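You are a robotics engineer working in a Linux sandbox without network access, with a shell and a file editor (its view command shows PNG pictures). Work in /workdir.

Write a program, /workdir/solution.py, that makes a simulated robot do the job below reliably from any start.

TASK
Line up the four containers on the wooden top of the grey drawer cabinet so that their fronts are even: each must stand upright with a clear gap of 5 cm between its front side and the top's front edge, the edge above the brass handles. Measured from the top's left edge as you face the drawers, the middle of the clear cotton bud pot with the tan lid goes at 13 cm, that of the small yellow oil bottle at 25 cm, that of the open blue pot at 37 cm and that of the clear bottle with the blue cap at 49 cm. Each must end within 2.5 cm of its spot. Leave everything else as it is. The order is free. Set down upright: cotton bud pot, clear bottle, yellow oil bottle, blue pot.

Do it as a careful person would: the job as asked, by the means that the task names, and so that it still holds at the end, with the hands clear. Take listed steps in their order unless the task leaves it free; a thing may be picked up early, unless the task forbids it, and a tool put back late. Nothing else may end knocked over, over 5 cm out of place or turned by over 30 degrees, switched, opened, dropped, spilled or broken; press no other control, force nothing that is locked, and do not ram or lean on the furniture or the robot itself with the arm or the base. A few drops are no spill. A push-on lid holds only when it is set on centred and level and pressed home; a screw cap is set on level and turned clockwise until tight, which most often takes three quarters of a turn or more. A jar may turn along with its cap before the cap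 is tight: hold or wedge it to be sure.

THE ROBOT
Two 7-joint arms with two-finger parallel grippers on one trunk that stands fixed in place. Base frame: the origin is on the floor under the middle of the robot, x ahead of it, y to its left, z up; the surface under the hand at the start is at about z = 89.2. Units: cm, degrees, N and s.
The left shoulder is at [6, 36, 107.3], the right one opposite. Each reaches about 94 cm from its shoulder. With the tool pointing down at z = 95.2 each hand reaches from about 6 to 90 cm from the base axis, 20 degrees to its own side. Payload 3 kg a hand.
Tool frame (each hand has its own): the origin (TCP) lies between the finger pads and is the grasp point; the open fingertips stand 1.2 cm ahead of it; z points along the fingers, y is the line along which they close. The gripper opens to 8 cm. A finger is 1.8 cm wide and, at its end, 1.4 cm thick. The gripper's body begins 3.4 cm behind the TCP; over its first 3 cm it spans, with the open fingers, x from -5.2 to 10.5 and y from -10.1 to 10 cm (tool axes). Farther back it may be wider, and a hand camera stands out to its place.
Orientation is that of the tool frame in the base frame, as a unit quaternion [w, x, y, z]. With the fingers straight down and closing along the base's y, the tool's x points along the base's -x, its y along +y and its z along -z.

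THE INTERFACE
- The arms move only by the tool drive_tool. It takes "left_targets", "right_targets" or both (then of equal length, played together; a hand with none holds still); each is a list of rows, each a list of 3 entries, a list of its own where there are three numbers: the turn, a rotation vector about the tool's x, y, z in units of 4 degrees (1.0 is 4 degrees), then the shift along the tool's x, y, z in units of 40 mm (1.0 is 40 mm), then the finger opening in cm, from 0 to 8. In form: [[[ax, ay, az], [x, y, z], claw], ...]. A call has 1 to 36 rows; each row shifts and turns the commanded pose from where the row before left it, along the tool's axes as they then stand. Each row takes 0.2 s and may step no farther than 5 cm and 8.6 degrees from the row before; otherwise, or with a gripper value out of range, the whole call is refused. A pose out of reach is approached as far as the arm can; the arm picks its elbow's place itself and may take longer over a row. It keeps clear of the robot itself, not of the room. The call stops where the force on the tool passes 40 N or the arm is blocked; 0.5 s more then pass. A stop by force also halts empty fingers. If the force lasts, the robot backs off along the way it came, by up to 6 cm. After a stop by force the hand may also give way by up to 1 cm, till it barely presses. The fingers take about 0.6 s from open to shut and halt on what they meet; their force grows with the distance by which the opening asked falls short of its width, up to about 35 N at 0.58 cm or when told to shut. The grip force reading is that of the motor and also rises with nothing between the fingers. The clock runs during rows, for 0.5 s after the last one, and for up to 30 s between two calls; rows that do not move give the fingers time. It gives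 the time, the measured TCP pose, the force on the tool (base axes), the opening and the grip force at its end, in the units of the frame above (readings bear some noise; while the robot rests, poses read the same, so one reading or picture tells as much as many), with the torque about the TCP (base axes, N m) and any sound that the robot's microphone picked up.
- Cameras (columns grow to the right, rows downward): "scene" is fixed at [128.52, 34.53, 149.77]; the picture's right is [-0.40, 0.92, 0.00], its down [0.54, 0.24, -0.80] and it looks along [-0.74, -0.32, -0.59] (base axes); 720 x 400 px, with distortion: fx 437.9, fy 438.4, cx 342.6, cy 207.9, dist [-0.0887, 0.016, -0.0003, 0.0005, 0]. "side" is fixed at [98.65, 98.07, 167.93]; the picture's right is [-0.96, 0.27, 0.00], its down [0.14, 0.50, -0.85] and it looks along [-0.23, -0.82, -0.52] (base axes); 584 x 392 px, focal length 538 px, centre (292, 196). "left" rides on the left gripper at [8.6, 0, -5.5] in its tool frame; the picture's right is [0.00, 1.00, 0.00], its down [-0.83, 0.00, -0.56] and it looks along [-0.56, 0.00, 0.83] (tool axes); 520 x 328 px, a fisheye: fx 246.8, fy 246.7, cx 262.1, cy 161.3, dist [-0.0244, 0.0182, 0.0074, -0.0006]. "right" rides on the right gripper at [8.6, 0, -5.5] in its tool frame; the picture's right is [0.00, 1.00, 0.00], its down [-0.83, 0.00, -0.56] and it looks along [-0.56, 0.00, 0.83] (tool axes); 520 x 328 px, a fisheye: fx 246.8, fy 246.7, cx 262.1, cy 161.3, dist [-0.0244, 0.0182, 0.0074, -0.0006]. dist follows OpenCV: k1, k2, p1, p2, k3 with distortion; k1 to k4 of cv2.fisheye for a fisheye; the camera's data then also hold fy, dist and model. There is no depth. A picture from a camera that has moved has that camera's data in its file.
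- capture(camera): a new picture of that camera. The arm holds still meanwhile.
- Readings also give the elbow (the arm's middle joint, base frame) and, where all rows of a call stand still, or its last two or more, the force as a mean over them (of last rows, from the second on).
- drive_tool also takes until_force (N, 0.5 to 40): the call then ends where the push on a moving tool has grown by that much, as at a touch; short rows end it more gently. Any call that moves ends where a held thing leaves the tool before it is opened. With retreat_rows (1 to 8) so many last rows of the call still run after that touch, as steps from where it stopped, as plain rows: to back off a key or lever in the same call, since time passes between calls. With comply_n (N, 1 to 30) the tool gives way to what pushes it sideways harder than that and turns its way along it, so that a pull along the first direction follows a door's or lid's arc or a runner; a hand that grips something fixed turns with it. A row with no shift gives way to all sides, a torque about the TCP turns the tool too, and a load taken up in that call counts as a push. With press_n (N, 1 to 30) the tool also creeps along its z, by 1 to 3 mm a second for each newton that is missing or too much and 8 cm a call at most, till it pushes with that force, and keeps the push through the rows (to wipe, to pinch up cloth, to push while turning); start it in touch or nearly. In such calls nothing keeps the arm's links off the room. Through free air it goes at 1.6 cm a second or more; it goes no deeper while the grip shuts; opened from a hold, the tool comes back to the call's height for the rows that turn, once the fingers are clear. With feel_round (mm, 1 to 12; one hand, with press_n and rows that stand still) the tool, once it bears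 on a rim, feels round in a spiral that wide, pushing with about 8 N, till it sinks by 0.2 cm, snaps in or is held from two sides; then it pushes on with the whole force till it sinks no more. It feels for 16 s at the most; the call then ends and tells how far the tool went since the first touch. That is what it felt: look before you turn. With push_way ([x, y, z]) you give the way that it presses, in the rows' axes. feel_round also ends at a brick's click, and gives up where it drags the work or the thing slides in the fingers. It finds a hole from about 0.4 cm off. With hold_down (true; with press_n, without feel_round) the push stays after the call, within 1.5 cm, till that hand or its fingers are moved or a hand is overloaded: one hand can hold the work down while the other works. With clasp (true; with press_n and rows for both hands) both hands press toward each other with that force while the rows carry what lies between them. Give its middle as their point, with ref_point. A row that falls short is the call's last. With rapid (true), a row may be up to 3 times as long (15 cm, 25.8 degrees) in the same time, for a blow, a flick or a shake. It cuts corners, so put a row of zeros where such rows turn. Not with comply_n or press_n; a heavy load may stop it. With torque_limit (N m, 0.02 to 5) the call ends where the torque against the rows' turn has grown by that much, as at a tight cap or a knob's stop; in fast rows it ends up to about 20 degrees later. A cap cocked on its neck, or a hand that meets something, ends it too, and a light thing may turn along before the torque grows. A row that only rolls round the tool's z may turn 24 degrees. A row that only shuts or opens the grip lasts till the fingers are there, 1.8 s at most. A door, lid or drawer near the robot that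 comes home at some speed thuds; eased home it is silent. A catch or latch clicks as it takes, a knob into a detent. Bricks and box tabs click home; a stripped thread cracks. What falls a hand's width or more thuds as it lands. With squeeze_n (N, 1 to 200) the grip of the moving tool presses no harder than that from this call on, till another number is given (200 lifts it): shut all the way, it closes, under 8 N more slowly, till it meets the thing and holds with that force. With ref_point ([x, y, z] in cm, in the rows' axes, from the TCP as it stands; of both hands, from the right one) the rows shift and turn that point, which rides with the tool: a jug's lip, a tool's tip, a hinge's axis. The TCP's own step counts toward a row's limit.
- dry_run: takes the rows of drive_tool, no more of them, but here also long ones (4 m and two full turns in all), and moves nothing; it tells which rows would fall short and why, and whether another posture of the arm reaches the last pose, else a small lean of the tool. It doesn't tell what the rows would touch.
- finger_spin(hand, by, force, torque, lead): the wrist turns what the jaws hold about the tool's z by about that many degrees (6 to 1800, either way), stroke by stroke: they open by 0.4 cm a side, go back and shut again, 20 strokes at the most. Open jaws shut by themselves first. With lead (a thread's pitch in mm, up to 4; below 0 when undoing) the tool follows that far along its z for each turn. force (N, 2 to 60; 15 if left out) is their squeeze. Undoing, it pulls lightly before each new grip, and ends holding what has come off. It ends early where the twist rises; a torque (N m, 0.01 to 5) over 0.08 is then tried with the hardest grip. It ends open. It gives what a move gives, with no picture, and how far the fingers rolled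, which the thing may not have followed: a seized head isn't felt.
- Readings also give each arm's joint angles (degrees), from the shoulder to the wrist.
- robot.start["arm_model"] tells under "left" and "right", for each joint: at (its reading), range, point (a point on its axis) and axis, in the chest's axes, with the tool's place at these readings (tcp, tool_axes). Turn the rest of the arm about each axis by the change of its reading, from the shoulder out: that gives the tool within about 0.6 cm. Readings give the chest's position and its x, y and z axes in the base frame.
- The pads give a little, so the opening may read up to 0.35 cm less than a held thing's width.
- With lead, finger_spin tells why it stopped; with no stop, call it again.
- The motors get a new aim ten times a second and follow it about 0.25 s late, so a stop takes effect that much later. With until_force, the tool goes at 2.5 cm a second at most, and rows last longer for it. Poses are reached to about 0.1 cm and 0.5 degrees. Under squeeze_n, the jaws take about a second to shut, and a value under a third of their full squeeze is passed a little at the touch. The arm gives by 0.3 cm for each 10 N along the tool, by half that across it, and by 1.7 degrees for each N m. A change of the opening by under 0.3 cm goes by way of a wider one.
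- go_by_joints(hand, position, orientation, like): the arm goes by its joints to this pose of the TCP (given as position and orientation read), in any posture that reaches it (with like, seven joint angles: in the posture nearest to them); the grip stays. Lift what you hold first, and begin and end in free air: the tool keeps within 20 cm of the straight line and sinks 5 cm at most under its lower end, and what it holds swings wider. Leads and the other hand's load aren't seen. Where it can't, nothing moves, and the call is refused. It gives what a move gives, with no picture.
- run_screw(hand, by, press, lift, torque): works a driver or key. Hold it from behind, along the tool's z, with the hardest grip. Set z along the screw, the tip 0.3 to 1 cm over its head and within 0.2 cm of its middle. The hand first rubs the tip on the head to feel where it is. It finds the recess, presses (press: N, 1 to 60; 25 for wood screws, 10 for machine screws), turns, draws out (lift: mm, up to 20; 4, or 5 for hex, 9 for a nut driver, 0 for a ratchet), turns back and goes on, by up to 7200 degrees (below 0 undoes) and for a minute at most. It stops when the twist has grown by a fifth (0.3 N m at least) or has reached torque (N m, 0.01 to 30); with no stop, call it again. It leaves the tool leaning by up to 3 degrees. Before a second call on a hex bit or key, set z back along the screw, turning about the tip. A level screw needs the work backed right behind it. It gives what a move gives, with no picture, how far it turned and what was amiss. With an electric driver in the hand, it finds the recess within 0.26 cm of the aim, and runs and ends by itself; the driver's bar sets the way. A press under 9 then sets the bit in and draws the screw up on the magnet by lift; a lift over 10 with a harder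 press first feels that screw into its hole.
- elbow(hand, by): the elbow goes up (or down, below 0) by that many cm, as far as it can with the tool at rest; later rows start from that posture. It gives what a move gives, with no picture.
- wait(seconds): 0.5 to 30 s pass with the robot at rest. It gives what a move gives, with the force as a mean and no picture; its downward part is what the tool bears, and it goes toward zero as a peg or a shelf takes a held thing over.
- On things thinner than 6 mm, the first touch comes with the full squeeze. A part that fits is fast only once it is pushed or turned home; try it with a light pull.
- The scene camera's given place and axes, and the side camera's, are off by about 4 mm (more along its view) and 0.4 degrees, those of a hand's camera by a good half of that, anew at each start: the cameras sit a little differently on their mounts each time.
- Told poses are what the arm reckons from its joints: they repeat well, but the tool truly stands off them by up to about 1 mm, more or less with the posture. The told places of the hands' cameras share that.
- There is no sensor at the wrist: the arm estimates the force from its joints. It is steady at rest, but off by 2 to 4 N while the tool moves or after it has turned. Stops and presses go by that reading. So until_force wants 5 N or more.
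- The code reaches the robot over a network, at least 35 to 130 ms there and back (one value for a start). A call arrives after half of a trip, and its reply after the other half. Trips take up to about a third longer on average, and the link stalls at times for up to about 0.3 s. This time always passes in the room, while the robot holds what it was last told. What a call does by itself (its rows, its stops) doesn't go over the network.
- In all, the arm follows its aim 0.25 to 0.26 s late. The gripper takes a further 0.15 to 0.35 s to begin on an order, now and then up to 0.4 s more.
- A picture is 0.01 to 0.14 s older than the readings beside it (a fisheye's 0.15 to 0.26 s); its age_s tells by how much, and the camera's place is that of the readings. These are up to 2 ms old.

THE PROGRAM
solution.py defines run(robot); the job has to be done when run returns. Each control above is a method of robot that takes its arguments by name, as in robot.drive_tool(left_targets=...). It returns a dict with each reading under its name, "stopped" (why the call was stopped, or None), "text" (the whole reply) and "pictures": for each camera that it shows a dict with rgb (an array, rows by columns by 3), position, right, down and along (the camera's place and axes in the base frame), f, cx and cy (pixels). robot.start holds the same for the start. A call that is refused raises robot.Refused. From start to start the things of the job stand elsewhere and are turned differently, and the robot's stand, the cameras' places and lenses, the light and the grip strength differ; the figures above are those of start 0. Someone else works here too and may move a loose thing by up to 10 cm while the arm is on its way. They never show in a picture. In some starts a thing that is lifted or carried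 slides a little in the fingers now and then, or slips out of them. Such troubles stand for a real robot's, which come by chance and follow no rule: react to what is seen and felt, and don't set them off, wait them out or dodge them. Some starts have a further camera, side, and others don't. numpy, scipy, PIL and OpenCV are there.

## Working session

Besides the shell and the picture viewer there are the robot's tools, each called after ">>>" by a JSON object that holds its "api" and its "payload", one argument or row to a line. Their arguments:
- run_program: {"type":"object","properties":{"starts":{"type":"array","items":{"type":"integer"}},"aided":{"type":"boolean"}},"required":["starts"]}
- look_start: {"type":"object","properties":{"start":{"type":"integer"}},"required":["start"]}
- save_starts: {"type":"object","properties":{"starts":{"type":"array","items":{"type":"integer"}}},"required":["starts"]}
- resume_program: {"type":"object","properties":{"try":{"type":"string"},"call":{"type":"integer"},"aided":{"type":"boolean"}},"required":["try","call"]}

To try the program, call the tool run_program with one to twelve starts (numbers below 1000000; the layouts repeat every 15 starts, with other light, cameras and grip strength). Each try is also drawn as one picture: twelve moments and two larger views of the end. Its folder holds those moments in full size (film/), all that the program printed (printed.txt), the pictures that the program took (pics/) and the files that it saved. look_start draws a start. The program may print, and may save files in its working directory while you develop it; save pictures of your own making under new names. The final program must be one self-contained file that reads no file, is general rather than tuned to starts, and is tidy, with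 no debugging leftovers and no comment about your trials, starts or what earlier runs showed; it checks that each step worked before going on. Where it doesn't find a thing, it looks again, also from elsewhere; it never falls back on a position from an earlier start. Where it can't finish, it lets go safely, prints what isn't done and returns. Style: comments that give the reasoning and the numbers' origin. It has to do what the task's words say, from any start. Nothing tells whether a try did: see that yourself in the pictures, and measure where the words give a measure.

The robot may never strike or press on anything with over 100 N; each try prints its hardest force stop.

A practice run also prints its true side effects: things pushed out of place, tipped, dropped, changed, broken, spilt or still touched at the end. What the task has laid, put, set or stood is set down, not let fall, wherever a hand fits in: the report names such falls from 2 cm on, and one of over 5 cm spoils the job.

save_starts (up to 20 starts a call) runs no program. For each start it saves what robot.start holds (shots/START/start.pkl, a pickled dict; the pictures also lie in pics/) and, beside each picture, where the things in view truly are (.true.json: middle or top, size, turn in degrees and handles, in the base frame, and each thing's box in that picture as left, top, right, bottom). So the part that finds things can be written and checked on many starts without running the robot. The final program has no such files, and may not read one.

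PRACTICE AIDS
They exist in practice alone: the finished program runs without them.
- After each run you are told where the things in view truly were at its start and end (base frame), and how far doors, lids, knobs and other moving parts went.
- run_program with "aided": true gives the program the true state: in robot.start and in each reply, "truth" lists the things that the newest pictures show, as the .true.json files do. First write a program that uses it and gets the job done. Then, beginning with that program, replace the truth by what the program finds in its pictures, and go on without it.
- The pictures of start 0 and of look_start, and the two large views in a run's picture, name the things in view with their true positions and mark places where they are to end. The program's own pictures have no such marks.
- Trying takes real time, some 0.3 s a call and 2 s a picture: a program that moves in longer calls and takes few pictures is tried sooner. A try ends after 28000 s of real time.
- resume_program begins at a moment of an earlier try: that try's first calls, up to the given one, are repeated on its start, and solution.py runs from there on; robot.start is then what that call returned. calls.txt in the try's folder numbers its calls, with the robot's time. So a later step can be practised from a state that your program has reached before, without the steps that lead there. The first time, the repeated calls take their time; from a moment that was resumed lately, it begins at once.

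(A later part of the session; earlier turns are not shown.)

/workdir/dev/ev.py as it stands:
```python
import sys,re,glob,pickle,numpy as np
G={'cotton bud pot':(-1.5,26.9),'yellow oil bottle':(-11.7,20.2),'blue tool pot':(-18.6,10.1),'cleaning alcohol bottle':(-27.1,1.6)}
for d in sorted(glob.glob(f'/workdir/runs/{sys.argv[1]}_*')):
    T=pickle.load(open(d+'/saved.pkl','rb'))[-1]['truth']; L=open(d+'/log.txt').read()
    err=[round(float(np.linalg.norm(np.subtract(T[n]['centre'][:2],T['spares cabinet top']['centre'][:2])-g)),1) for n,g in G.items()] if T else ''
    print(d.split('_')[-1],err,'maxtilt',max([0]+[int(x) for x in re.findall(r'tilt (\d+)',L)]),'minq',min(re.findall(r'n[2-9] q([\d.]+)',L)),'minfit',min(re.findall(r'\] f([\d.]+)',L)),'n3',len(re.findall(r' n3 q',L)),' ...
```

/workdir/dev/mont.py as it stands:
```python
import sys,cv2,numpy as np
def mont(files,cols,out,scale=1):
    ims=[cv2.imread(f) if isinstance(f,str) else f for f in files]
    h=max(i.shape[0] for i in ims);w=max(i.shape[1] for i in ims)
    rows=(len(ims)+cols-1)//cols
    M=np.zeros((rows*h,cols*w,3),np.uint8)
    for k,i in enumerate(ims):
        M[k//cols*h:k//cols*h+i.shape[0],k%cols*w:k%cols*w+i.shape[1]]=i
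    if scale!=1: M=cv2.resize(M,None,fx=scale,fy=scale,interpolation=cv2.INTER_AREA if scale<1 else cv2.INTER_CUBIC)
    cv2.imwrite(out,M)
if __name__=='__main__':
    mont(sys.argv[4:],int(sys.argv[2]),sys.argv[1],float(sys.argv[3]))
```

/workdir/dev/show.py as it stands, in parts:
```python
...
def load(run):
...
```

>>> {"api": "run_program", "payload": {
  "starts": [30,31,33,34,35,36,38,39,40,41,42,43],
  "aided": true
}}

```text
start 30: the program ran to its end; ended at 145 s after 103 calls; force stops 0; side effects: none; picture: runs/012_start30/film.png
truly, at the start (base frame, cm): cotton bud pot middle [93.8, 15.2, 93.9], turned 41.0 degrees; spares cabinet top middle [85.4, -7.6, 88.1], turned -45.0 degrees; cleaning alcohol bottle middle [67.4, -2.1, 96.0], turned 176.0 degrees; yellow oil bottle middle [77.4, 2.7, 92.2], turned 101.0 degrees; blue tool pot middle [80.0, -5.4, 93.5], turned -157.0 degrees; cap middle [67.4, -2.1, 102.1], turned 176.0 degrees
truly, at the end (base frame, cm): cotton bud pot middle [83.5, 19.2, 93.9], turned 41.0 degrees; spares cabinet top middle [85.4, -7.6, 88.1], turned -45.0 degrees; cleaning alcohol bottle middle [57.9, -6.0, 96.0], turned 176.0 degrees; yellow oil bottle middle [73.7, 12.3, 92.2], turned 132.0 degrees; blue tool pot middle [66.5, 2.3, 93.5], turned 147.0 degrees; cap middle [57.9, -6.0, 102.1], turned 176.0 degrees
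truly, parts that move: top spares cabinet drawer slides from 0 (shut) to 475 (open) mm: 0 at the start, 0 to 0 on the way, 0 at the end; top right parts cabinet drawer slides from 0 (shut) to 125 (open) mm: 0 at the start, 0 to 0 on the way, 0 at the end; middle right parts cabinet drawer slides from 0 (shut) to 125 (open) mm: 0 at the start, 0 to 0 on the way, 0 at the end; top middle parts cabinet drawer slides from 0 (shut) to 125 (open) mm: 0 at the start, 0 to 0 on the way, 0 at the end; middle middle parts cabinet drawer slides from 0 (shut) to 125 (open) mm: 0 at the start, 0 to 0 on the way, 0 at the end; bottom right parts cabinet drawer slides from 0 (shut) to 125 (open) mm: 0 at the start, 0 to 0 on the way, 0 at the end; bottom middle parts cabinet drawer slides from 0 (shut) to 125 (open) mm: 0 at the start, 0 to 0 on the way, 0 at the end; top left parts cabinet drawer slides from 0 (shut) to 125 (open) mm: 0 at the start, 0 to 0 on the way, 0 at the end
All four containers stand on their spots.

start 31: the program ran to its end; ended at 134 s after 101 calls; force stops 0; side effects: none; picture: runs/012_start31/film.png
truly, at the start (base frame, cm): cotton bud pot middle [89.7, 10.7, 93.9], turned -136.0 degrees; spares cabinet top middle [78.4, -7.6, 88.1], turned -45.0 degrees; cleaning alcohol bottle middle [57.8, -16.5, 96.0], turned 5.0 degrees; yellow oil bottle middle [80.0, 5.8, 92.2], turned -160.0 degrees; blue tool pot middle [72.7, -13.5, 93.5], turned 18.0 degrees; cap middle [57.8, -16.5, 102.1], turned 5.0 degrees; top right parts cabinet drawer middle [83.7, -31.2, 112.5], slid to 0.0 (shut 0.0, open 12.5); middle right parts cabinet drawer middle [83.7, -31.2, 102.7], slid to 0.0 (shut 0.0, open 12.5); top middle parts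 cabinet drawer middle [92.9, -22.1, 112.5], slid to 0.0 (shut 0.0, open 12.5); middle middle parts cabinet drawer middle [92.9, -22.1, 102.7], slid to 0.0 (shut 0.0, open 12.5); bottom right parts cabinet drawer middle [83.7, -31.2, 93.0], slid to 0.0 (shut 0.0, open 12.5); top left parts cabinet drawer middle [102.0, -13.0, 112.5], slid to 0.0 (shut 0.0, open 12.5)
truly, at the end (base frame, cm): cotton bud pot middle [76.8, 19.2, 93.9], turned -136.0 degrees; spares cabinet top middle [78.4, -7.6, 88.1], turned -45.0 degrees; cleaning alcohol bottle middle [51.2, -5.9, 96.0], turned 6.0 degrees; yellow oil bottle middle [66.8, 12.4, 92.2], turned -166.0 degrees; blue tool pot middle [59.8, 2.2, 93.5], turned 38.0 degrees; cap middle [51.2, -5.9, 102.1], turned 6.0 degrees; top right parts cabinet drawer middle [83.7, -31.2, 112.5], slid to 0.0 (shut 0.0, open 12.5)
truly, parts that move: top right parts cabinet drawer slides from 0 (shut) to 125 (open) mm: 0 at the start, 0 to 0 on the way, 0 at the end; middle right parts cabinet drawer slides from 0 (shut) to 125 (open) mm: 0 at the start, 0 to 0 on the way, 0 at the end; top middle parts cabinet drawer slides from 0 (shut) to 125 (open) mm: 0 at the start, 0 to 0 on the way, 0 at the end; middle middle parts cabinet drawer slides from 0 (shut) to 125 (open) mm: 0 at the start, 0 to 0 on the way, 0 at the end; bottom right parts cabinet drawer slides from 0 (shut) to 125 (open) mm: 0 at the start, 0 to 0 on the way, 0 at the end; top left parts cabinet drawer slides from 0 (shut) to 125 (open) mm: 0 at the start, 0 to 0 on the way, 0 at the end; bottom middle parts cabinet drawer slides from 0 (shut) to 125 (open) mm: 0 at the start, 0 to 0 on the way, 0 at the end; top spares cabinet drawer slides from 0 (shut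) to 475 (open) mm: 0 at the start, 0 to 0 on the way, 0 at the end
All four containers stand on their spots.

start 33: the program ran to its end; ended at 140 s after 98 calls; force stops 0; side effects: none; picture: runs/012_start33/film.png
truly, at the start (base frame, cm): cotton bud pot middle [93.1, 8.3, 93.9], turned -144.0 degrees; spares cabinet top middle [85.4, -7.6, 88.1], turned -45.0 degrees; cleaning alcohol bottle middle [64.6, -20.1, 96.0], turned -145.0 degrees; yellow oil bottle middle [76.1, 6.4, 92.2], turned -155.0 degrees; blue tool pot middle [81.0, -12.4, 93.5], turned 18.0 degrees; cap middle [64.6, -20.1, 102.1], turned -145.0 degrees; top right parts cabinet drawer middle [90.8, -31.3, 112.5], slid to 0.0 (shut 0.0, open 12.5); middle right parts cabinet drawer middle [90.8, -31.3, 102.7], slid to 0.0 (shut 0.0, open 12.5); top middle parts cabinet drawer middle [99.9, -22.1, 112.5], slid to 0.0 (shut 0.0, open 12.5); bottom right parts cabinet drawer middle [90.8, -31.3, 93.0], slid to 0.0 (shut 0.0, open 12.5); middle middle parts cabinet drawer middle [99.9, -22.1, 102.7], slid to 0.0 (shut 0.0, open 12.5)
truly, at the end (base frame, cm): cotton bud pot middle [83.8, 19.2, 93.9], turned -139.0 degrees; spares cabinet top middle [85.4, -7.6, 88.1], turned -45.0 degrees; cleaning alcohol bottle middle [58.2, -6.0, 96.0], turned -145.0 degrees; yellow oil bottle middle [73.3, 12.5, 92.2], turned -155.0 degrees; blue tool pot middle [66.8, 2.5, 93.5], turned 34.0 degrees; cap middle [58.2, -6.0, 102.1], turned -145.0 degrees
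truly, parts that move: top right parts cabinet drawer slides from 0 (shut) to 125 (open) mm: 0 at the start, 0 to 0 on the way, 0 at the end; middle right parts cabinet drawer slides from 0 (shut) to 125 (open) mm: 0 at the start, 0 to 0 on the way, 0 at the end; top middle parts cabinet drawer slides from 0 (shut) to 125 (open) mm: 0 at the start, 0 to 0 on the way, 0 at the end; bottom right parts cabinet drawer slides from 0 (shut) to 125 (open) mm: 0 at the start, 0 to 0 on the way, 0 at the end; middle middle parts cabinet drawer slides from 0 (shut) to 125 (open) mm: 0 at the start, 0 to 0 on the way, 0 at the end; top spares cabinet drawer slides from 0 (shut) to 475 (open) mm: 0 at the start, 0 to 0 on the way, 0 at the end; top left parts cabinet drawer slides from 0 (shut) to 125 (open) mm: 0 at the start, 0 to 0 on the way, 0 at the end; middle left parts cabinet drawer slides from 0 (shut) to 125 (open) mm: 0 at the start, 0 to 0 on the way, 0 at the end
All four containers stand on their spots.

start 34: the program ran to its end; ended at 143 s after 106 calls; force stops 0; side effects: none; picture: runs/012_start34/film.png
truly, at the start (base frame, cm): cotton bud pot middle [86.6, 15.3, 93.9], turned -26.0 degrees; spares cabinet top middle [78.3, -7.6, 88.1], turned -45.0 degrees; cleaning alcohol bottle middle [57.1, -0.8, 96.0], turned -173.0 degrees; yellow oil bottle middle [73.8, 6.0, 92.2], turned -138.0 degrees; blue tool pot middle [70.4, -11.1, 93.5], turned 140.0 degrees; cap middle [57.1, -0.8, 102.1], turned -173.0 degrees; top right parts cabinet drawer middle [83.7, -31.3, 112.5], slid to 0.0 (shut 0.0, open 12.5); middle right parts cabinet drawer middle [83.7, -31.3, 102.7], slid to 0.0 (shut 0.0, open 12.5); top middle parts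 cabinet drawer middle [92.8, -22.1, 112.5], slid to 0.0 (shut 0.0, open 12.5); bottom right parts cabinet drawer middle [83.7, -31.3, 93.0], slid to 0.0 (shut 0.0, open 12.5)
truly, at the end (base frame, cm): cotton bud pot middle [76.8, 19.3, 93.9], turned -30.0 degrees; spares cabinet top middle [78.3, -7.6, 88.1], turned -45.0 degrees; cleaning alcohol bottle middle [51.0, -6.0, 96.0], turned -173.0 degrees; yellow oil bottle middle [66.5, 12.6, 92.2], turned -137.0 degrees; blue tool pot middle [59.8, 2.4, 93.5], turned 86.0 degrees; cap middle [51.0, -6.0, 102.1], turned -173.0 degrees; top right parts cabinet drawer middle [83.7, -31.3, 112.5], slid to 0.0 (shut 0.0, open 12.5)
truly, parts that move: top right parts cabinet drawer slides from 0 (shut) to 125 (open) mm: 0 at the start, 0 to 0 on the way, 0 at the end; middle right parts cabinet drawer slides from 0 (shut) to 125 (open) mm: 0 at the start, 0 to 0 on the way, 0 at the end; top middle parts cabinet drawer slides from 0 (shut) to 125 (open) mm: 0 at the start, 0 to 0 on the way, 0 at the end; bottom right parts cabinet drawer slides from 0 (shut) to 125 (open) mm: 0 at the start, 0 to 0 on the way, 0 at the end; top spares cabinet drawer slides from 0 (shut) to 475 (open) mm: 0 at the start, 0 to 0 on the way, 0 at the end; middle middle parts cabinet drawer slides from 0 (shut) to 125 (open) mm: 0 at the start, 0 to 0 on the way, 0 at the end; bottom middle parts cabinet drawer slides from 0 (shut) to 125 (open) mm: 0 at the start, 0 to 0 on the way, 0 at the end; second spares cabinet drawer slides from 0 (shut) to 475 (open) mm: 0 at the start, 0 to 0 on the way, 0 at the end
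The cotton bud pot: it is not where it stood. Looking again.
All four containers stand on their spots.

start 35: the program ran to its end; ended at 157 s after 121 calls; force stops 0; side effects: none; picture: runs/012_start35/film.png
truly, at the start (base frame, cm): cotton bud pot middle [77.4, 10.0, 93.9], turned -64.0 degrees; spares cabinet top middle [74.8, -4.1, 88.1], turned -45.0 degrees; cleaning alcohol bottle middle [49.4, -11.7, 96.0], turned -165.0 degrees; yellow oil bottle middle [67.0, 8.1, 92.2], turned 86.0 degrees; blue tool pot middle [69.4, -6.5, 93.5], turned -159.0 degrees; top right parts cabinet drawer middle [80.2, -27.7, 112.5], slid to 0.0 (shut 0.0, open 12.5); cap middle [49.4, -11.7, 102.1], turned -165.0 degrees; middle right parts cabinet drawer middle [80.2, -27.7, 102.7], slid to 0.0 (shut 0.0, open 12.5); bottom right parts cabinet drawer middle [80.2, -27.7, 93.0], slid to 0.0 (shut 0.0, open 12.5); top middle parts cabinet drawer middle [89.3, -18.6, 112.5], slid to 0.0 (shut 0.0, open 12.5); middle middle parts cabinet drawer middle [89.3, -18.6, 102.7], slid to 0.0 (shut 0.0, open 12.5); bottom middle parts cabinet drawer middle [89.3, -18.6, 93.0], slid to 0.0 (shut 0.0, open 12.5); top left parts cabinet drawer middle [98.5, -9.4, 112.5], slid to 0.0 (shut 0.0, open 12.5); middle left parts cabinet drawer middle [98.5, -9.4, 102.7], slid to 0.0 (shut 0.0, open 12.5)
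truly, at the end (base frame, cm): cotton bud pot middle [72.9, 22.6, 93.9], turned -63.0 degrees; spares cabinet top middle [74.8, -4.1, 88.1], turned -45.0 degrees; cleaning alcohol bottle middle [47.4, -2.6, 96.0], turned -164.0 degrees; yellow oil bottle middle [62.8, 15.9, 92.2], turned 85.0 degrees; blue tool pot middle [55.8, 5.8, 93.5], turned -160.0 degrees; cap middle [47.4, -2.6, 102.1], turned -164.0 degrees; top right parts cabinet drawer middle [80.2, -27.7, 112.5], slid to 0.0 (shut 0.0, open 12.5); middle right parts cabinet drawer middle [80.2, -27.7, 102.7], slid to 0.0 (shut 0.0, open 12.5)
truly, parts that move: top right parts cabinet drawer slides from 0 (shut) to 125 (open) mm: 0 at the start, 0 to 0 on the way, 0 at the end; middle right parts cabinet drawer slides from 0 (shut) to 125 (open) mm: 0 at the start, 0 to 0 on the way, 0 at the end; bottom right parts cabinet drawer slides from 0 (shut) to 125 (open) mm: 0 at the start, 0 to 0 on the way, 0 at the end; top middle parts cabinet drawer slides from 0 (shut) to 125 (open) mm: 0 at the start, 0 to 0 on the way, 0 at the end; middle middle parts cabinet drawer slides from 0 (shut) to 125 (open) mm: 0 at the start, 0 to 0 on the way, 0 at the end; bottom middle parts cabinet drawer slides from 0 (shut) to 125 (open) mm: 0 at the start, 0 to 0 on the way, 0 at the end; top left parts cabinet drawer slides from 0 (shut) to 125 (open) mm: 0 at the start, 0 to 0 on the way, 0 at the end; middle left parts cabinet drawer slides from 0 (shut) to 125 (open) mm: 0 at the start, 0 to 0 on the way, 0 at the end
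The yellow oil bottle: the cotton bud pot has moved. Looking again.
The cotton bud pot: it is not where it stood. Looking again.
The cotton bud pot: it is not where it stood. Looking again.
All four containers stand on their spots.

start 36: the program ran to its end; ended at 190 s after 143 calls; force stops 0; side effects: none; picture: runs/012_start36/film.png
truly, at the start (base frame, cm): cotton bud pot middle [78.8, 10.8, 93.9], turned 157.0 degrees; spares cabinet top middle [78.4, -7.6, 88.1], turned -45.0 degrees; cleaning alcohol bottle middle [61.3, -2.6, 96.0], turned 137.0 degrees; yellow oil bottle middle [71.2, 3.1, 92.2], turned 165.0 degrees; blue tool pot middle [78.7, -11.8, 93.5], turned 151.0 degrees; cap middle [61.3, -2.6, 102.1], turned 137.0 degrees; top right parts cabinet drawer middle [83.7, -31.2, 112.5], slid to 0.0 (shut 0.0, open 12.5); middle right parts cabinet drawer middle [83.7, -31.2, 102.7], slid to 0.0 (shut 0.0, open 12.5); top middle parts cabinet drawer middle [92.9, -22.1, 112.5], slid to 0.0 (shut 0.0, open 12.5)
truly, at the end (base frame, cm): cotton bud pot middle [77.0, 19.2, 93.9], turned 166.0 degrees; spares cabinet top middle [78.4, -7.6, 88.1], turned -45.0 degrees; cleaning alcohol bottle middle [51.0, -6.4, 96.0], turned 137.0 degrees; yellow oil bottle middle [66.8, 12.4, 92.2], turned 161.0 degrees; blue tool pot middle [59.9, 2.3, 93.5], turned -168.0 degrees; cap middle [51.0, -6.4, 102.1], turned 137.0 degrees; top right parts cabinet drawer middle [83.7, -31.2, 112.5], slid to 0.0 (shut 0.0, open 12.5)
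truly, parts that move: top right parts cabinet drawer slides from 0 (shut) to 125 (open) mm: 0 at the start, 0 to 0 on the way, 0 at the end; middle right parts cabinet drawer slides from 0 (shut) to 125 (open) mm: 0 at the start, 0 to 0 on the way, 0 at the end; top middle parts cabinet drawer slides from 0 (shut) to 125 (open) mm: 0 at the start, 0 to 0 on the way, 0 at the end; top spares cabinet drawer slides from 0 (shut) to 475 (open) mm: 0 at the start, 0 to 0 on the way, 0 at the end; middle middle parts cabinet drawer slides from 0 (shut) to 125 (open) mm: 0 at the start, 0 to 0 on the way, 0 at the end; bottom right parts cabinet drawer slides from 0 (shut) to 125 (open) mm: 0 at the start, 0 to 0 on the way, 0 at the end; bottom middle parts cabinet drawer slides from 0 (shut) to 125 (open) mm: 0 at the start, 0 to 0 on the way, 0 at the end; middle left parts cabinet drawer slides from 0 (shut) to 125 (open) mm: 0 at the start, 0 to 0 on the way, 0 at the end
The cotton bud pot: it slid in the fingers. Looking again.
The cotton bud pot: it is not where it stood. Looking again.
The cotton bud pot: it is not where it stood. Looking again.
The cotton bud pot: it is not where it stood. Looking again.
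All four containers stand on their spots.

start 38: the program ran to its end; ended at 188 s after 132 calls; force stops 0; side effects: none; picture: runs/012_start38/film.png
truly, at the start (base frame, cm): cotton bud pot middle [87.8, 2.8, 93.9], turned 20.0 degrees; spares cabinet top middle [81.9, -11.1, 88.1], turned -45.0 degrees; cleaning alcohol bottle middle [64.8, -3.4, 96.0], turned 56.0 degrees; yellow oil bottle middle [81.0, -4.4, 92.2], turned -159.0 degrees; blue tool pot middle [79.1, -14.3, 93.5], turned 115.0 degrees; cap middle [64.8, -3.4, 102.1], turned 56.0 degrees; top right parts cabinet drawer middle [87.3, -34.8, 112.5], slid to 0.0 (shut 0.0, open 12.5); middle right parts cabinet drawer middle [87.3, -34.8, 102.7], slid to 0.0 (shut 0.0, open 12.5); top middle parts cabinet drawer middle [96.4, -25.6, 112.5], slid to 0.0 (shut 0.0, open 12.5); bottom right parts cabinet drawer middle [87.3, -34.8, 93.0], slid to 0.0 (shut 0.0, open 12.5); middle middle parts cabinet drawer middle [96.4, -25.6, 102.7], slid to 0.0 (shut 0.0, open 12.5); bottom middle parts cabinet drawer middle [96.4, -25.6, 93.0], slid to 0.0 (shut 0.0, open 12.5); top spares cabinet drawer middle [76.0, -5.3, 77.9], slid to 0.0 (shut 0.0, open 47.5); top left parts cabinet drawer middle [105.5, -16.5, 112.5], slid to 0.0 (shut 0.0, open 12.5)
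truly, at the end (base frame, cm): cotton bud pot middle [80.2, 15.9, 93.9], turned 28.0 degrees; spares cabinet top middle [81.9, -11.1, 88.1], turned -45.0 degrees; cleaning alcohol bottle middle [54.5, -9.6, 96.0], turned 55.0 degrees; yellow oil bottle middle [70.0, 8.9, 92.2], turned -119.0 degrees; blue tool pot middle [63.0, -1.2, 93.5], turned 130.0 degrees; cap middle [54.5, -9.6, 102.1], turned 55.0 degrees
truly, parts that move: top right parts cabinet drawer slides from 0 (shut) to 125 (open) mm: 0 at the start, 0 to 0 on the way, 0 at the end; middle right parts cabinet drawer slides from 0 (shut) to 125 (open) mm: 0 at the start, 0 to 0 on the way, 0 at the end; top middle parts cabinet drawer slides from 0 (shut) to 125 (open) mm: 0 at the start, 0 to 0 on the way, 0 at the end; bottom right parts cabinet drawer slides from 0 (shut) to 125 (open) mm: 0 at the start, 0 to 0 on the way, 0 at the end; middle middle parts cabinet drawer slides from 0 (shut) to 125 (open) mm: 0 at the start, 0 to 0 on the way, 0 at the end; bottom middle parts cabinet drawer slides from 0 (shut) to 125 (open) mm: 0 at the start, 0 to 0 on the way, 0 at the end; top spares cabinet drawer slides from 0 (shut) to 475 (open) mm: 0 at the start, 0 to 0 on the way, 0 at the end; top left parts cabinet drawer slides from 0 (shut) to 125 (open) mm: 0 at the start, 0 to 0 on the way, 0 at the end
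The cotton bud pot: it is not where it stood. Looking again.
The clear bottle: it slid in the fingers. Looking again.
All four containers stand on their spots.

start 39: the program ran to its end; ended at 129 s after 98 calls; force stops 0; side effects: none; picture: runs/012_start39/film.png
truly, at the start (base frame, cm): cotton bud pot middle [84.8, 7.0, 93.9], turned 19.0 degrees; spares cabinet top middle [78.4, -7.6, 88.1], turned -45.0 degrees; cleaning alcohol bottle middle [60.7, -15.6, 96.0], turned -146.0 degrees; yellow oil bottle middle [73.0, 8.4, 92.2], turned -140.0 degrees; blue tool pot middle [73.1, -12.4, 93.5], turned -71.0 degrees; cap middle [60.7, -15.6, 102.1], turned -146.0 degrees; top right parts cabinet drawer middle [83.7, -31.2, 112.5], slid to 0.0 (shut 0.0, open 12.5); middle right parts cabinet drawer middle [83.7, -31.2, 102.7], slid to 0.0 (shut 0.0, open 12.5); top middle parts cabinet drawer middle [92.9, -22.1, 112.5], slid to 0.0 (shut 0.0, open 12.5); middle middle parts cabinet drawer middle [92.9, -22.1, 102.7], slid to 0.0 (shut 0.0, open 12.5); bottom right parts cabinet drawer middle [83.7, -31.2, 93.0], slid to 0.0 (shut 0.0, open 12.5); bottom middle parts cabinet drawer middle [92.9, -22.1, 93.0], slid to 0.0 (shut 0.0, open 12.5); top left parts cabinet drawer middle [102.0, -13.0, 112.5], slid to 0.0 (shut 0.0, open 12.5); middle left parts cabinet drawer middle [102.0, -13.0, 102.7], slid to 0.0 (shut 0.0, open 12.5)
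truly, at the end (base frame, cm): cotton bud pot middle [76.5, 18.9, 93.9], turned 20.0 degrees; spares cabinet top middle [78.4, -7.6, 88.1], turned -45.0 degrees; cleaning alcohol bottle middle [51.1, -6.2, 96.0], turned -147.0 degrees; yellow oil bottle middle [66.3, 12.2, 92.2], turned -140.0 degrees; blue tool pot middle [59.5, 2.2, 93.5], turned -26.0 degrees; cap middle [51.1, -6.2, 102.1], turned -147.0 degrees; top right parts cabinet drawer middle [83.7, -31.2, 112.5], slid to 0.0 (shut 0.0, open 12.5)
truly, parts that move: top right parts cabinet drawer slides from 0 (shut) to 125 (open) mm: 0 at the start, 0 to 0 on the way, 0 at the end; middle right parts cabinet drawer slides from 0 (shut) to 125 (open) mm: 0 at the start, 0 to 0 on the way, 0 at the end; top middle parts cabinet drawer slides from 0 (shut) to 125 (open) mm: 0 at the start, 0 to 0 on the way, 0 at the end; middle middle parts cabinet drawer slides from 0 (shut) to 125 (open) mm: 0 at the start, 0 to 0 on the way, 0 at the end; bottom right parts cabinet drawer slides from 0 (shut) to 125 (open) mm: 0 at the start, 0 to 0 on the way, 0 at the end; bottom middle parts cabinet drawer slides from 0 (shut) to 125 (open) mm: 0 at the start, 0 to 0 on the way, 0 at the end; top left parts cabinet drawer slides from 0 (shut) to 125 (open) mm: 0 at the start, 0 to 0 on the way, 0 at the end; middle left parts cabinet drawer slides from 0 (shut) to 125 (open) mm: 0 at the start, 0 to 0 on the way, 0 at the end
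All four containers stand on their spots.

start 40: the program ran to its end; ended at 167 s after 123 calls; force stops 0; side effects: none; picture: runs/012_start40/film.png
truly, at the start (base frame, cm): cotton bud pot middle [85.3, 13.3, 93.9], turned 37.0 degrees; spares cabinet top middle [78.4, -7.6, 88.1], turned -45.0 degrees; cleaning alcohol bottle middle [60.7, -14.0, 96.0], turned -60.0 degrees; yellow oil bottle middle [85.3, 0.8, 92.2], turned -46.0 degrees; blue tool pot middle [77.4, -12.4, 93.5], turned -104.0 degrees; cap middle [60.7, -14.0, 102.1], turned -60.0 degrees; top right parts cabinet drawer middle [83.7, -31.2, 112.5], slid to 0.0 (shut 0.0, open 12.5); middle right parts cabinet drawer middle [83.7, -31.2, 102.7], slid to 0.0 (shut 0.0, open 12.5); top middle parts cabinet drawer middle [92.9, -22.1, 112.5], slid to 0.0 (shut 0.0, open 12.5); bottom right parts cabinet drawer middle [83.7, -31.2, 93.0], slid to 0.0 (shut 0.0, open 12.5); middle middle parts cabinet drawer middle [92.9, -22.1, 102.7], slid to 0.0 (shut 0.0, open 12.5); bottom middle parts cabinet drawer middle [92.9, -22.1, 93.0], slid to 0.0 (shut 0.0, open 12.5); top left parts cabinet drawer middle [102.0, -13.0, 112.5], slid to 0.0 (shut 0.0, open 12.5); top spares cabinet drawer middle [72.5, -1.7, 77.9], slid to 0.0 (shut 0.0, open 47.5)
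truly, at the end (base frame, cm): cotton bud pot middle [76.8, 19.3, 93.9], turned 37.0 degrees; spares cabinet top middle [78.4, -7.6, 88.1], turned -45.0 degrees; cleaning alcohol bottle middle [51.0, -6.1, 96.0], turned -60.0 degrees; yellow oil bottle middle [66.7, 12.4, 92.2], turned -36.0 degrees; blue tool pot middle [59.6, 2.3, 93.5], turned -104.0 degrees; cap middle [51.0, -6.1, 102.1], turned -60.0 degrees; top right parts cabinet drawer middle [83.7, -31.2, 112.5], slid to 0.0 (shut 0.0, open 12.5)
truly, parts that move: top right parts cabinet drawer slides from 0 (shut) to 125 (open) mm: 0 at the start, 0 to 0 on the way, 0 at the end; middle right parts cabinet drawer slides from 0 (shut) to 125 (open) mm: 0 at the start, 0 to 0 on the way, 0 at the end; top middle parts cabinet drawer slides from 0 (shut) to 125 (open) mm: 0 at the start, 0 to 0 on the way, 0 at the end; bottom right parts cabinet drawer slides from 0 (shut) to 125 (open) mm: 0 at the start, 0 to 0 on the way, 0 at the end; middle middle parts cabinet drawer slides from 0 (shut) to 125 (open) mm: 0 at the start, 0 to 0 on the way, 0 at the end; bottom middle parts cabinet drawer slides from 0 (shut) to 125 (open) mm: 0 at the start, 0 to 0 on the way, 0 at the end; top left parts cabinet drawer slides from 0 (shut) to 125 (open) mm: 0 at the start, 0 to 0 on the way, 0 at the end; top spares cabinet drawer slides from 0 (shut) to 475 (open) mm: 0 at the start, 0 to 0 on the way, 0 at the end
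The blue pot: it is not where it stood. Looking again.
All four containers stand on their spots.

start 41: the program ran to its end; ended at 147 s after 105 calls; force stops 0; side effects: none; picture: runs/012_start41/film.png
truly, at the start (base frame, cm): cotton bud pot middle [92.3, 15.5, 93.9], turned -156.0 degrees; spares cabinet top middle [78.4, -7.6, 88.1], turned -45.0 degrees; cleaning alcohol bottle middle [59.9, -3.4, 96.0], turned -2.0 degrees; yellow oil bottle middle [82.0, 4.7, 92.2], turned -6.0 degrees; blue tool pot middle [74.5, -10.1, 93.5], turned 13.0 degrees; top right parts cabinet drawer middle [83.7, -31.2, 112.5], slid to 0.0 (shut 0.0, open 12.5); middle right parts cabinet drawer middle [83.7, -31.2, 102.7], slid to 0.0 (shut 0.0, open 12.5); cap middle [59.9, -3.4, 102.1], turned -2.0 degrees; bottom right parts cabinet drawer middle [83.7, -31.2, 93.0], slid to 0.0 (shut 0.0, open 12.5); top middle parts cabinet drawer middle [92.9, -22.1, 112.5], slid to 0.0 (shut 0.0, open 12.5); middle middle parts cabinet drawer middle [92.9, -22.1, 102.7], slid to 0.0 (shut 0.0, open 12.5); bottom middle parts cabinet drawer middle [92.9, -22.1, 93.0], slid to 0.0 (shut 0.0, open 12.5); top left parts cabinet drawer middle [102.0, -13.0, 112.5], slid to 0.0 (shut 0.0, open 12.5); middle left parts cabinet drawer middle [102.0, -13.0, 102.7], slid to 0.0 (shut 0.0, open 12.5); top spares cabinet drawer middle [72.5, -1.7, 77.9], slid to 0.0 (shut 0.0, open 47.5)
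truly, at the end (base frame, cm): cotton bud pot middle [76.8, 19.2, 93.9], turned -156.0 degrees; spares cabinet top middle [78.4, -7.6, 88.1], turned -45.0 degrees; cleaning alcohol bottle middle [51.1, -6.0, 96.0], turned -2.0 degrees; yellow oil bottle middle [66.7, 12.4, 92.2], turned -6.0 degrees; blue tool pot middle [59.7, 2.4, 93.5], turned 18.0 degrees; cap middle [51.1, -6.0, 102.1], turned -2.0 degrees; top right parts cabinet drawer middle [83.7, -31.2, 112.5], slid to 0.0 (shut 0.0, open 12.5)
truly, parts that move: top right parts cabinet drawer slides from 0 (shut) to 125 (open) mm: 0 at the start, 0 to 0 on the way, 0 at the end; middle right parts cabinet drawer slides from 0 (shut) to 125 (open) mm: 0 at the start, 0 to 0 on the way, 0 at the end; bottom right parts cabinet drawer slides from 0 (shut) to 125 (open) mm: 0 at the start, 0 to 0 on the way, 0 at the end; top middle parts cabinet drawer slides from 0 (shut) to 125 (open) mm: 0 at the start, 0 to 0 on the way, 0 at the end; middle middle parts cabinet drawer slides from 0 (shut) to 125 (open) mm: 0 at the start, 0 to 0 on the way, 0 at the end; bottom middle parts cabinet drawer slides from 0 (shut) to 125 (open) mm: 0 at the start, 0 to 0 on the way, 0 at the end; top left parts cabinet drawer slides from 0 (shut) to 125 (open) mm: 0 at the start, 0 to 0 on the way, 0 at the end; middle left parts cabinet drawer slides from 0 (shut) to 125 (open) mm: 0 at the start, 0 to 0 on the way, 0 at the end
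All four containers stand on their spots.

start 42: the program ran to its end; ended at 147 s after 103 calls; force stops 0; side effects: none; picture: runs/012_start42/film.png
truly, at the start (base frame, cm): cotton bud pot middle [88.9, 14.7, 93.9], turned 148.0 degrees; spares cabinet top middle [85.4, -7.6, 88.1], turned -45.0 degrees; cleaning alcohol bottle middle [64.3, -12.1, 96.0], turned 114.0 degrees; yellow oil bottle middle [76.0, 5.1, 92.2], turned -93.0 degrees; blue tool pot middle [77.3, -7.5, 93.5], turned -142.0 degrees; cap middle [64.3, -12.1, 102.1], turned 114.0 degrees; top right parts cabinet drawer middle [90.8, -31.2, 112.5], slid to 0.0 (shut 0.0, open 12.5); middle right parts cabinet drawer middle [90.8, -31.2, 102.7], slid to 0.0 (shut 0.0, open 12.5); bottom right parts cabinet drawer middle [90.8, -31.2, 93.0], slid to 0.0 (shut 0.0, open 12.5); top middle parts cabinet drawer middle [99.9, -22.1, 112.5], slid to 0.0 (shut 0.0, open 12.5); middle middle parts cabinet drawer middle [99.9, -22.1, 102.7], slid to 0.0 (shut 0.0, open 12.5); bottom middle parts cabinet drawer middle [99.9, -22.1, 93.0], slid to 0.0 (shut 0.0, open 12.5)
truly, at the end (base frame, cm): cotton bud pot middle [83.0, 19.2, 93.9], turned 159.0 degrees; spares cabinet top middle [85.4, -7.6, 88.1], turned -45.0 degrees; cleaning alcohol bottle middle [57.6, -6.2, 96.0], turned 114.0 degrees; yellow oil bottle middle [73.0, 12.3, 92.2], turned -88.0 degrees; blue tool pot middle [66.0, 2.3, 93.5], turned -88.0 degrees; cap middle [57.6, -6.2, 102.1], turned 114.0 degrees
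truly, parts that move: top right parts cabinet drawer slides from 0 (shut) to 125 (open) mm: 0 at the start, 0 to 0 on the way, 0 at the end; middle right parts cabinet drawer slides from 0 (shut) to 125 (open) mm: 0 at the start, 0 to 0 on the way, 0 at the end; bottom right parts cabinet drawer slides from 0 (shut) to 125 (open) mm: 0 at the start, 0 to 0 on the way, 0 at the end; top middle parts cabinet drawer slides from 0 (shut) to 125 (open) mm: 0 at the start, 0 to 0 on the way, 0 at the end; middle middle parts cabinet drawer slides from 0 (shut) to 125 (open) mm: 0 at the start, 0 to 0 on the way, 0 at the end; bottom middle parts cabinet drawer slides from 0 (shut) to 125 (open) mm: 0 at the start, 0 to 0 on the way, 0 at the end; top spares cabinet drawer slides from 0 (shut) to 475 (open) mm: 0 at the start, 0 to 0 on the way, 0 at the end; second spares cabinet drawer slides from 0 (shut) to 475 (open) mm: 0 at the start, 0 to 0 on the way, 0 at the end
The cotton bud pot: it is not where it stood. Looking again.
All four containers stand on their spots.

start 43: the program ran to its end; ended at 144 s after 102 calls; force stops 0; side effects: none; picture: runs/012_start43/film.png
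truly, at the start (base frame, cm): cotton bud pot middle [83.9, 15.7, 93.9], turned 151.0 degrees; spares cabinet top middle [78.3, -7.6, 88.1], turned -45.0 degrees; cleaning alcohol bottle middle [58.3, -16.9, 96.0], turned 162.0 degrees; yellow oil bottle middle [78.1, 0.6, 92.2], turned 29.0 degrees; blue tool pot middle [74.4, -10.2, 93.5], turned 92.0 degrees; cap middle [58.3, -16.9, 102.1], turned 162.0 degrees; top right parts cabinet drawer middle [83.7, -31.3, 112.5], slid to 0.0 (shut 0.0, open 12.5); middle right parts cabinet drawer middle [83.7, -31.3, 102.7], slid to 0.0 (shut 0.0, open 12.5); top middle parts cabinet drawer middle [92.8, -22.1, 112.5], slid to 0.0 (shut 0.0, open 12.5); bottom right parts cabinet drawer middle [83.7, -31.3, 93.0], slid to 0.0 (shut 0.0, open 12.5); middle middle parts cabinet drawer middle [92.8, -22.1, 102.7], slid to 0.0 (shut 0.0, open 12.5); bottom middle parts cabinet drawer middle [92.8, -22.1, 93.0], slid to 0.0 (shut 0.0, open 12.5)
truly, at the end (base frame, cm): cotton bud pot middle [76.4, 19.3, 93.9], turned 152.0 degrees; spares cabinet top middle [78.3, -7.6, 88.1], turned -45.0 degrees; cleaning alcohol bottle middle [50.8, -6.2, 96.0], turned 162.0 degrees; yellow oil bottle middle [66.3, 12.5, 92.2], turned 80.0 degrees; blue tool pot middle [59.2, 2.3, 93.5], turned 92.0 degrees; cap middle [50.8, -6.2, 102.1], turned 162.0 degrees; top right parts cabinet drawer middle [83.7, -31.3, 112.5], slid to 0.0 (shut 0.0, open 12.5)
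truly, parts that move: top right parts cabinet drawer slides from 0 (shut) to 125 (open) mm: 0 at the start, 0 to 0 on the way, 0 at the end; middle right parts cabinet drawer slides from 0 (shut) to 125 (open) mm: 0 at the start, 0 to 0 on the way, 0 at the end; top middle parts cabinet drawer slides from 0 (shut) to 125 (open) mm: 0 at the start, 0 to 0 on the way, 0 at the end; bottom right parts cabinet drawer slides from 0 (shut) to 125 (open) mm: 0 at the start, 0 to 0 on the way, 0 at the end; middle middle parts cabinet drawer slides from 0 (shut) to 125 (open) mm: 0 at the start, 0 to 0 on the way, 0 at the end; bottom middle parts cabinet drawer slides from 0 (shut) to 125 (open) mm: 0 at the start, 0 to 0 on the way, 0 at the end; top spares cabinet drawer slides from 0 (shut) to 475 (open) mm: 0 at the start, 0 to 0 on the way, 0 at the end; top left parts cabinet drawer slides from 0 (shut) to 125 (open) mm: 0 at the start, 0 to 0 on the way, 0 at the end
All four containers stand on their spots.
```

```bash
cd /workdir; python3 dev/ev.py 012; for s in 34 35 36 38 42; do echo == $s; grep -E "MOVE cotton|fit cotton.* 0\.  ?\]|PRINT|truth cotton" runs/012_start$s/log.txt | cut -c1-110 | head -16; done; grep TOP runs/012_start42/log.txt
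```

```text
start30 [0.4, 0.3, 0.4, 0.4] maxtilt 1 minq 0.00 minfit 0.43 n3 0 cleR0 yelL28 cotL42 bluL28
start31 [0.1, 0.2, 0.3, 0.1] maxtilt 1 minq 0.00 minfit 0.36 n3 0 yelL20 cotL35 bluR0 cleR0
start33 [0.1, 0.4, 0.0, 0.1] maxtilt 1 minq 0.00 minfit 0.39 n3 0 cotL48 yelR20 bluR10 cleR0
start34 [0.0, 0.1, 0.1, 0.2] maxtilt 1 minq 0.00 minfit 0.19 n3 0 cleR0 yelL0 cotL20 cotL20 bluL10
start35 [0.4, 0.4, 0.4, 0.3] maxtilt 1 minq 0.46 minfit 0.31 n3 0 yelL28 yelL20 cotL0 cotL0 cotL10 bluR0 cleR0
start36 [0.1, 0.2, 0.2, 0.5] maxtilt 24 minq 0.00 minfit 0.24 n3 0 cleR0 cotL10 yelL10 cotL20 cotL0 cotL0 cotL10 bluR0
start38 [0.2, 0.3, 0.4, 0.3] maxtilt 4 minq 0.00 minfit 0.13 n3 0 cotL35 cotL10 cleR0 cleR0 yelL28 bluR0
start39 [0.6, 0.6, 0.4, 0.3] maxtilt 1 minq 0.52 minfit 0.38 n3 0 yelL10 cotL28 bluR0 cleR0
start40 [0.1, 0.2, 0.3, 0.3] maxtilt 1 minq 0.00 minfit 0.11 n3 0 cotL20 yelL28 bluR0 bluL42 cleR0
start41 [0.1, 0.2, 0.1, 0.2] maxtilt 1 minq 0.24 minfit 0.36 n3 0 cleR0 yelL28 cotL35 bluR0
start42 [0.9, 0.8, 0.8, 0.7] maxtilt 1 minq 0.49 minfit 0.16 n3 0 yelL28 cotL28 cotL20 bluR0 cleR0
start43 [0.4, 0.3, 0.5, 0.4] maxtilt 1 minq 0.00 minfit 0.35 n3 0 cotL20 yelL20 bluR0 cleR0
== 34
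MOVE cotton bud pot left t20 s0.2 y-15>-15 c0.9 [86.25 15.73]>[76.82 19.35]
    fit cotton bud pot [86.25 15.73  0.  ] -> [86.65 15.38 -0.13] f0.56 p1.00
        truth cotton bud pot [86.6, 15.3, 93.9] -> [85.6, 21.1, 93.9] tilt 0 yaw -30.0
    fit cotton bud pot [86.25 15.73  0.  ] -> [83.45 13.92 -0.09] f0.19 p0.00
PRINT The cotton bud pot: it is not where it stood. Looking again.
MOVE cotton bud pot left t20 s0.2 y-10>-10 c5.7 [85.3  21.48]>[76.82 19.35]
    fit cotton bud pot [85.3  21.48  0.  ] -> [85.7  21.13 -0.18] f0.56 p1.00
    fit cotton bud pot [85.3  21.48  0.  ] -> [85.61 21.13 -0.1 ] f0.57 p0.95
        truth cotton bud pot [85.6, 21.1, 93.9] -> [85.6, 21.1, 94.0] tilt 0 yaw -30.0
        truth cotton bud pot [85.6, 21.1, 94.0] -> [85.6, 21.0, 95.5] tilt 0 yaw -30.0
        truth cotton bud pot [85.6, 21.0, 95.5] -> [76.8, 19.5, 95.4] tilt 1 yaw -30.0
        truth cotton bud pot [76.8, 19.5, 95.4] -> [76.8, 19.4, 94.0] tilt 0 yaw -30.0
        truth cotton bud pot [76.8, 19.4, 94.0] -> [76.8, 19.3, 93.9] tilt 0 yaw -30.0
PRINT All four containers stand on their spots.
== 35
        truth cotton bud pot [77.4, 10.0, 93.9] -> [79.2, 18.4, 94.0] tilt 0 yaw -63.0
PRINT The yellow oil bottle: the cotton bud pot has moved. Looking again.
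MOVE cotton bud pot left t0 s0.0 y-10>-10 c0.3 [78.84 18.45]>[72.96 22.62]
    fit cotton bud pot [78.84 18.45  0.  ] -> [79.24 18.36 -0.02] f0.62 p0.29
PRINT The cotton bud pot: it is not where it stood. Looking again.
MOVE cotton bud pot left t0 s0.0 y-10>-10 c0.3 [78.81 18.6 ]>[72.96 22.62]
    fit cotton bud pot [78.81 18.6   0.  ] -> [79.26 18.34  0.05] f0.62 p0.30
PRINT The cotton bud pot: it is not where it stood. Looking again.
MOVE cotton bud pot left t10 s0.1 y-10>-10 c0.5 [79.03 18.5 ]>[72.96 22.62]
    fit cotton bud pot [79.03 18.5   0.  ] -> [79.08 18.41  0.14] f0.59 p0.86
    fit cotton bud pot [79.03 18.5   0.  ] -> [79.29 18.41 -0.11] f0.55 p0.87
        truth cotton bud pot [79.2, 18.4, 94.0] -> [79.2, 18.4, 95.4] tilt 0 yaw -63.0
        truth cotton bud pot [79.2, 18.4, 95.4] -> [72.9, 22.6, 95.5] tilt 1 yaw -63.0
        truth cotton bud pot [72.9, 22.6, 95.5] -> [72.9, 22.6, 94.0] tilt 0 yaw -63.0
        truth cotton bud pot [72.9, 22.6, 94.0] -> [72.9, 22.6, 93.9] tilt 0 yaw -63.0
PRINT All four containers stand on their spots.
== 36
MOVE cotton bud pot left t10 s0.1 y-15>-15 c0.6 [78.96 10.58]>[76.92 19.07]
    fit cotton bud pot [78.96 10.58  0.  ] -> [78.65 10.72 -0.01] f0.58 p0.89
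    fit cotton bud pot [78.96 10.58  0.  ] -> [78.87 10.72 -0.11] f0.46 p0.89
        truth cotton bud pot [78.8, 10.8, 93.9] -> [78.8, 10.8, 94.0] tilt 0 yaw 156.0
        truth cotton bud pot [78.8, 10.8, 94.0] -> [77.6, 11.2, 95.0] tilt 24 yaw 154.0
PRINT The cotton bud pot: it slid in the fingers. Looking again.
        truth cotton bud pot [77.6, 11.2, 95.0] -> [77.6, 11.2, 94.9] tilt 23 yaw 155.0
        truth cotton bud pot [77.6, 11.2, 94.9] -> [81.9, 10.5, 93.9] tilt 0 yaw 167.0
MOVE cotton bud pot left t20 s0.2 y-15>-15 c0.9 [81.98 10.39]>[76.92 19.07]
    fit cotton bud pot [81.98 10.39  0.  ] -> [81.84 10.44  0.01] f0.55 p1.00
        truth cotton bud pot [81.9, 10.5, 93.9] -> [75.3, 10.0, 94.0] tilt 0 yaw 167.0
    fit cotton bud pot [81.98 10.39  0.  ] -> [79.53 10.11  0.02] f0.24 p0.00
PRINT The cotton bud pot: it is not where it stood. Looking again.
MOVE cotton bud pot left t0 s0.0 y-15>-15 c0.6 [75.19 10.05]>[76.92 19.07]
    fit cotton bud pot [75.19 10.05  0.  ] -> [75.23  9.91  0.07] f0.47 p0.29
PRINT The cotton bud pot: it is not where it stood. Looking again.
== 38
MOVE cotton bud pot left t35 s0.4 y-20>-20 c2.5 [87.41  2.81]>[80.05 15.63]
    fit cotton bud pot [87.41  2.81  0.  ] -> [87.62  2.86  0.09] f0.64 p1.00
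        truth cotton bud pot [87.8, 2.8, 93.9] -> [79.0, 6.8, 93.9] tilt 0 yaw 23.0
    fit cotton bud pot [87.41  2.81  0.  ] -> [85.93  0.21 -0.11] f0.13 p0.00
PRINT The cotton bud pot: it is not where it stood. Looking again.
MOVE cotton bud pot left t10 s0.1 y-20>-20 c0.6 [78.78  6.77]>[80.05 15.63]
    fit cotton bud pot [78.78  6.77  0.  ] -> [79.04  6.72 -0.11] f0.64 p0.90
    fit cotton bud pot [78.78  6.77  0.  ] -> [78.88  6.82  0.11] f0.51 p0.97
        truth cotton bud pot [79.0, 6.8, 93.9] -> [79.0, 6.7, 94.0] tilt 0 yaw 23.0
        truth cotton bud pot [79.0, 6.7, 94.0] -> [79.0, 6.7, 95.4] tilt 0 yaw 23.0
        truth cotton bud pot [79.0, 6.7, 95.4] -> [79.8, 15.8, 95.4] tilt 4 yaw 25.0
        truth cotton bud pot [79.8, 15.8, 95.4] -> [79.8, 15.7, 94.2] tilt 4 yaw 25.0
        truth cotton bud pot [79.8, 15.7, 94.2] -> [80.2, 15.9, 93.9] tilt 0 yaw 28.0
PRINT The clear bottle: it slid in the fingers. Looking again.
PRINT All four containers stand on their spots.
== 42
MOVE cotton bud pot left t28 s0.3 y-15>-15 c1.1 [88.1  14.81]>[83.04 19.13]
    fit cotton bud pot [88.1  14.81  0.  ] -> [88.69 14.62 -0.01] f0.64 p1.00
        truth cotton bud pot [88.9, 14.7, 93.9] -> [83.2, 10.8, 94.0] tilt 0 yaw 149.0
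    fit cotton bud pot [88.1  14.81  0.  ] -> [86.75 12.55 -0.22] f0.16 p0.48
PRINT The cotton bud pot: it is not where it stood. Looking again.
MOVE cotton bud pot left t20 s0.2 y-30>-20 c1.2 [82.34 11.07]>[83.04 19.13]
    fit cotton bud pot [82.34 11.07  0.  ] -> [83.09 10.81 -0.12] f0.65 p0.98
    fit cotton bud pot [82.34 11.07  0.  ] -> [83.21 10.81 -0.11] f0.70 p0.92
        truth cotton bud pot [83.2, 10.8, 94.0] -> [83.2, 10.8, 95.5] tilt 0 yaw 149.0
        truth cotton bud pot [83.2, 10.8, 95.5] -> [83.0, 19.2, 95.4] tilt 0 yaw 159.0
        truth cotton bud pot [83.0, 19.2, 95.4] -> [83.0, 19.2, 94.0] tilt 0 yaw 159.0
        truth cotton bud pot [83.0, 19.2, 94.0] -> [83.0, 19.2, 93.9] tilt 0 yaw 159.0
PRINT All four containers stand on their spots.
TOP Top(corner=array([86.1091954 , 34.46849447]), yaw=np.float64(-45.10973910954467), width=np.float64(60.9503869094989), free_depth=np.float64(41.446972656228766)) shifts [array([-0.12, -0.09,  0.54]), array([0.09, 0.36, 0.09])]
```

```bash
cd /workdir; grep -n -B4 -A12 "tilt 24" runs/012_start36/log.txt | cut -c1-190; cd dev; cat > t_pics.py <<'E'
import sys,pickle,cv2,numpy as np
from mont import mont
S=pickle.load(open(f'/workdir/runs/{sys.argv[1]}/saved.pkl','rb'))
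mont([np.uint8(255*(cv2.imdecode(S[int(k)]['pic']['png'],1)[...,::-1]/255.)**.75) for k in sys.argv[2:]],2,'/workdir/dev/m1.png')
E
k=$(grep -A4 "tilt 24" ../runs/012_start36/log.txt | grep "left carry" | awk '{print $2}'); python3 t_pics.py 012_start36 $((k-1)) $k
```

```text
62-    fit cotton bud pot [78.96 10.58  0.  ] -> [78.87 10.72 -0.11] f0.46 p0.89
63-  t53.1 left 13 {'until_force': 7.0} [78.68, 10.76, 96.74] w 8.0 0.0 F [-0.4, -0.2, 1.0] q [20, 41, -1, 77, 0, 53, 5]  
64-        truth cotton bud pot [78.8, 10.8, 93.9] -> [78.8, 10.8, 94.0] tilt 0 yaw 156.0
65-  t54.6 left 3 {'squeeze_n': 30.0} [78.68, 10.76, 96.74] w 7.1 23.5 F [-0.4, -0.3, 1.3] q [20, 41, -1, 77, 0, 53, 5]  
66:        truth cotton bud pot [78.8, 10.8, 94.0] -> [77.6, 11.2, 95.0] tilt 24 yaw 154.0
67-  t57.0 left 5  [78.69, 10.82, 98.22] w 6.5 23.4 F [1.9, -0.7, -1.7] q [20, 40, -1, 76, 0, 54, 4]  
68-    pic 18 right look
69-    pic 19 left carry
70-    fit cotton bud pot [78.81 10.79  0.75] -> [79.54 10.45  1.29] f0.28 p0.00
71-PRINT The cotton bud pot: it slid in the fingers. Looking again.
72-        truth cotton bud pot [77.6, 11.2, 95.0] -> [77.6, 11.2, 94.9] tilt 23 yaw 155.0
73-  t58.5 left 6 {'until_force': 7.0} [78.75, 10.82, 98.14] w 6.5 23.3 F [0.5, 0.0, -0.4] q [20, 40, -1, 76, 0, 54, 4] stopped in row 4 (left hand): the force on the tool changed by as much
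74-        truth cotton bud pot [77.6, 11.2, 94.9] -> [81.9, 10.5, 93.9] tilt 0 yaw 167.0
75-  t59.9 left 3  [78.66, 10.78, 98.11] w 8.0 0.0 F [-0.1, 1.0, 0.3] q [20, 40, -1, 76, 0, 54, 5]  
76-  t61.4 left 5  [78.63, 10.81, 101.23] w 8.0 0.1 F [-1.0, 1.3, 0.5] q [20, 38, -1, 75, 0, 57, 4]  
77-  t63.0 left 5  [78.71, 10.86, 107.74] w 8.0 0.0 F [-0.5, -0.3, 0.3] q [20, 36, -1, 68, 0, 66, 4]  
78-  t65.7 left 11  [54.07, 32.96, 126.14] w 8.0 0.1 F [-1.7, -0.9, 1.1] q [10, -22, -10, 118, 12, 71, -52]  
```

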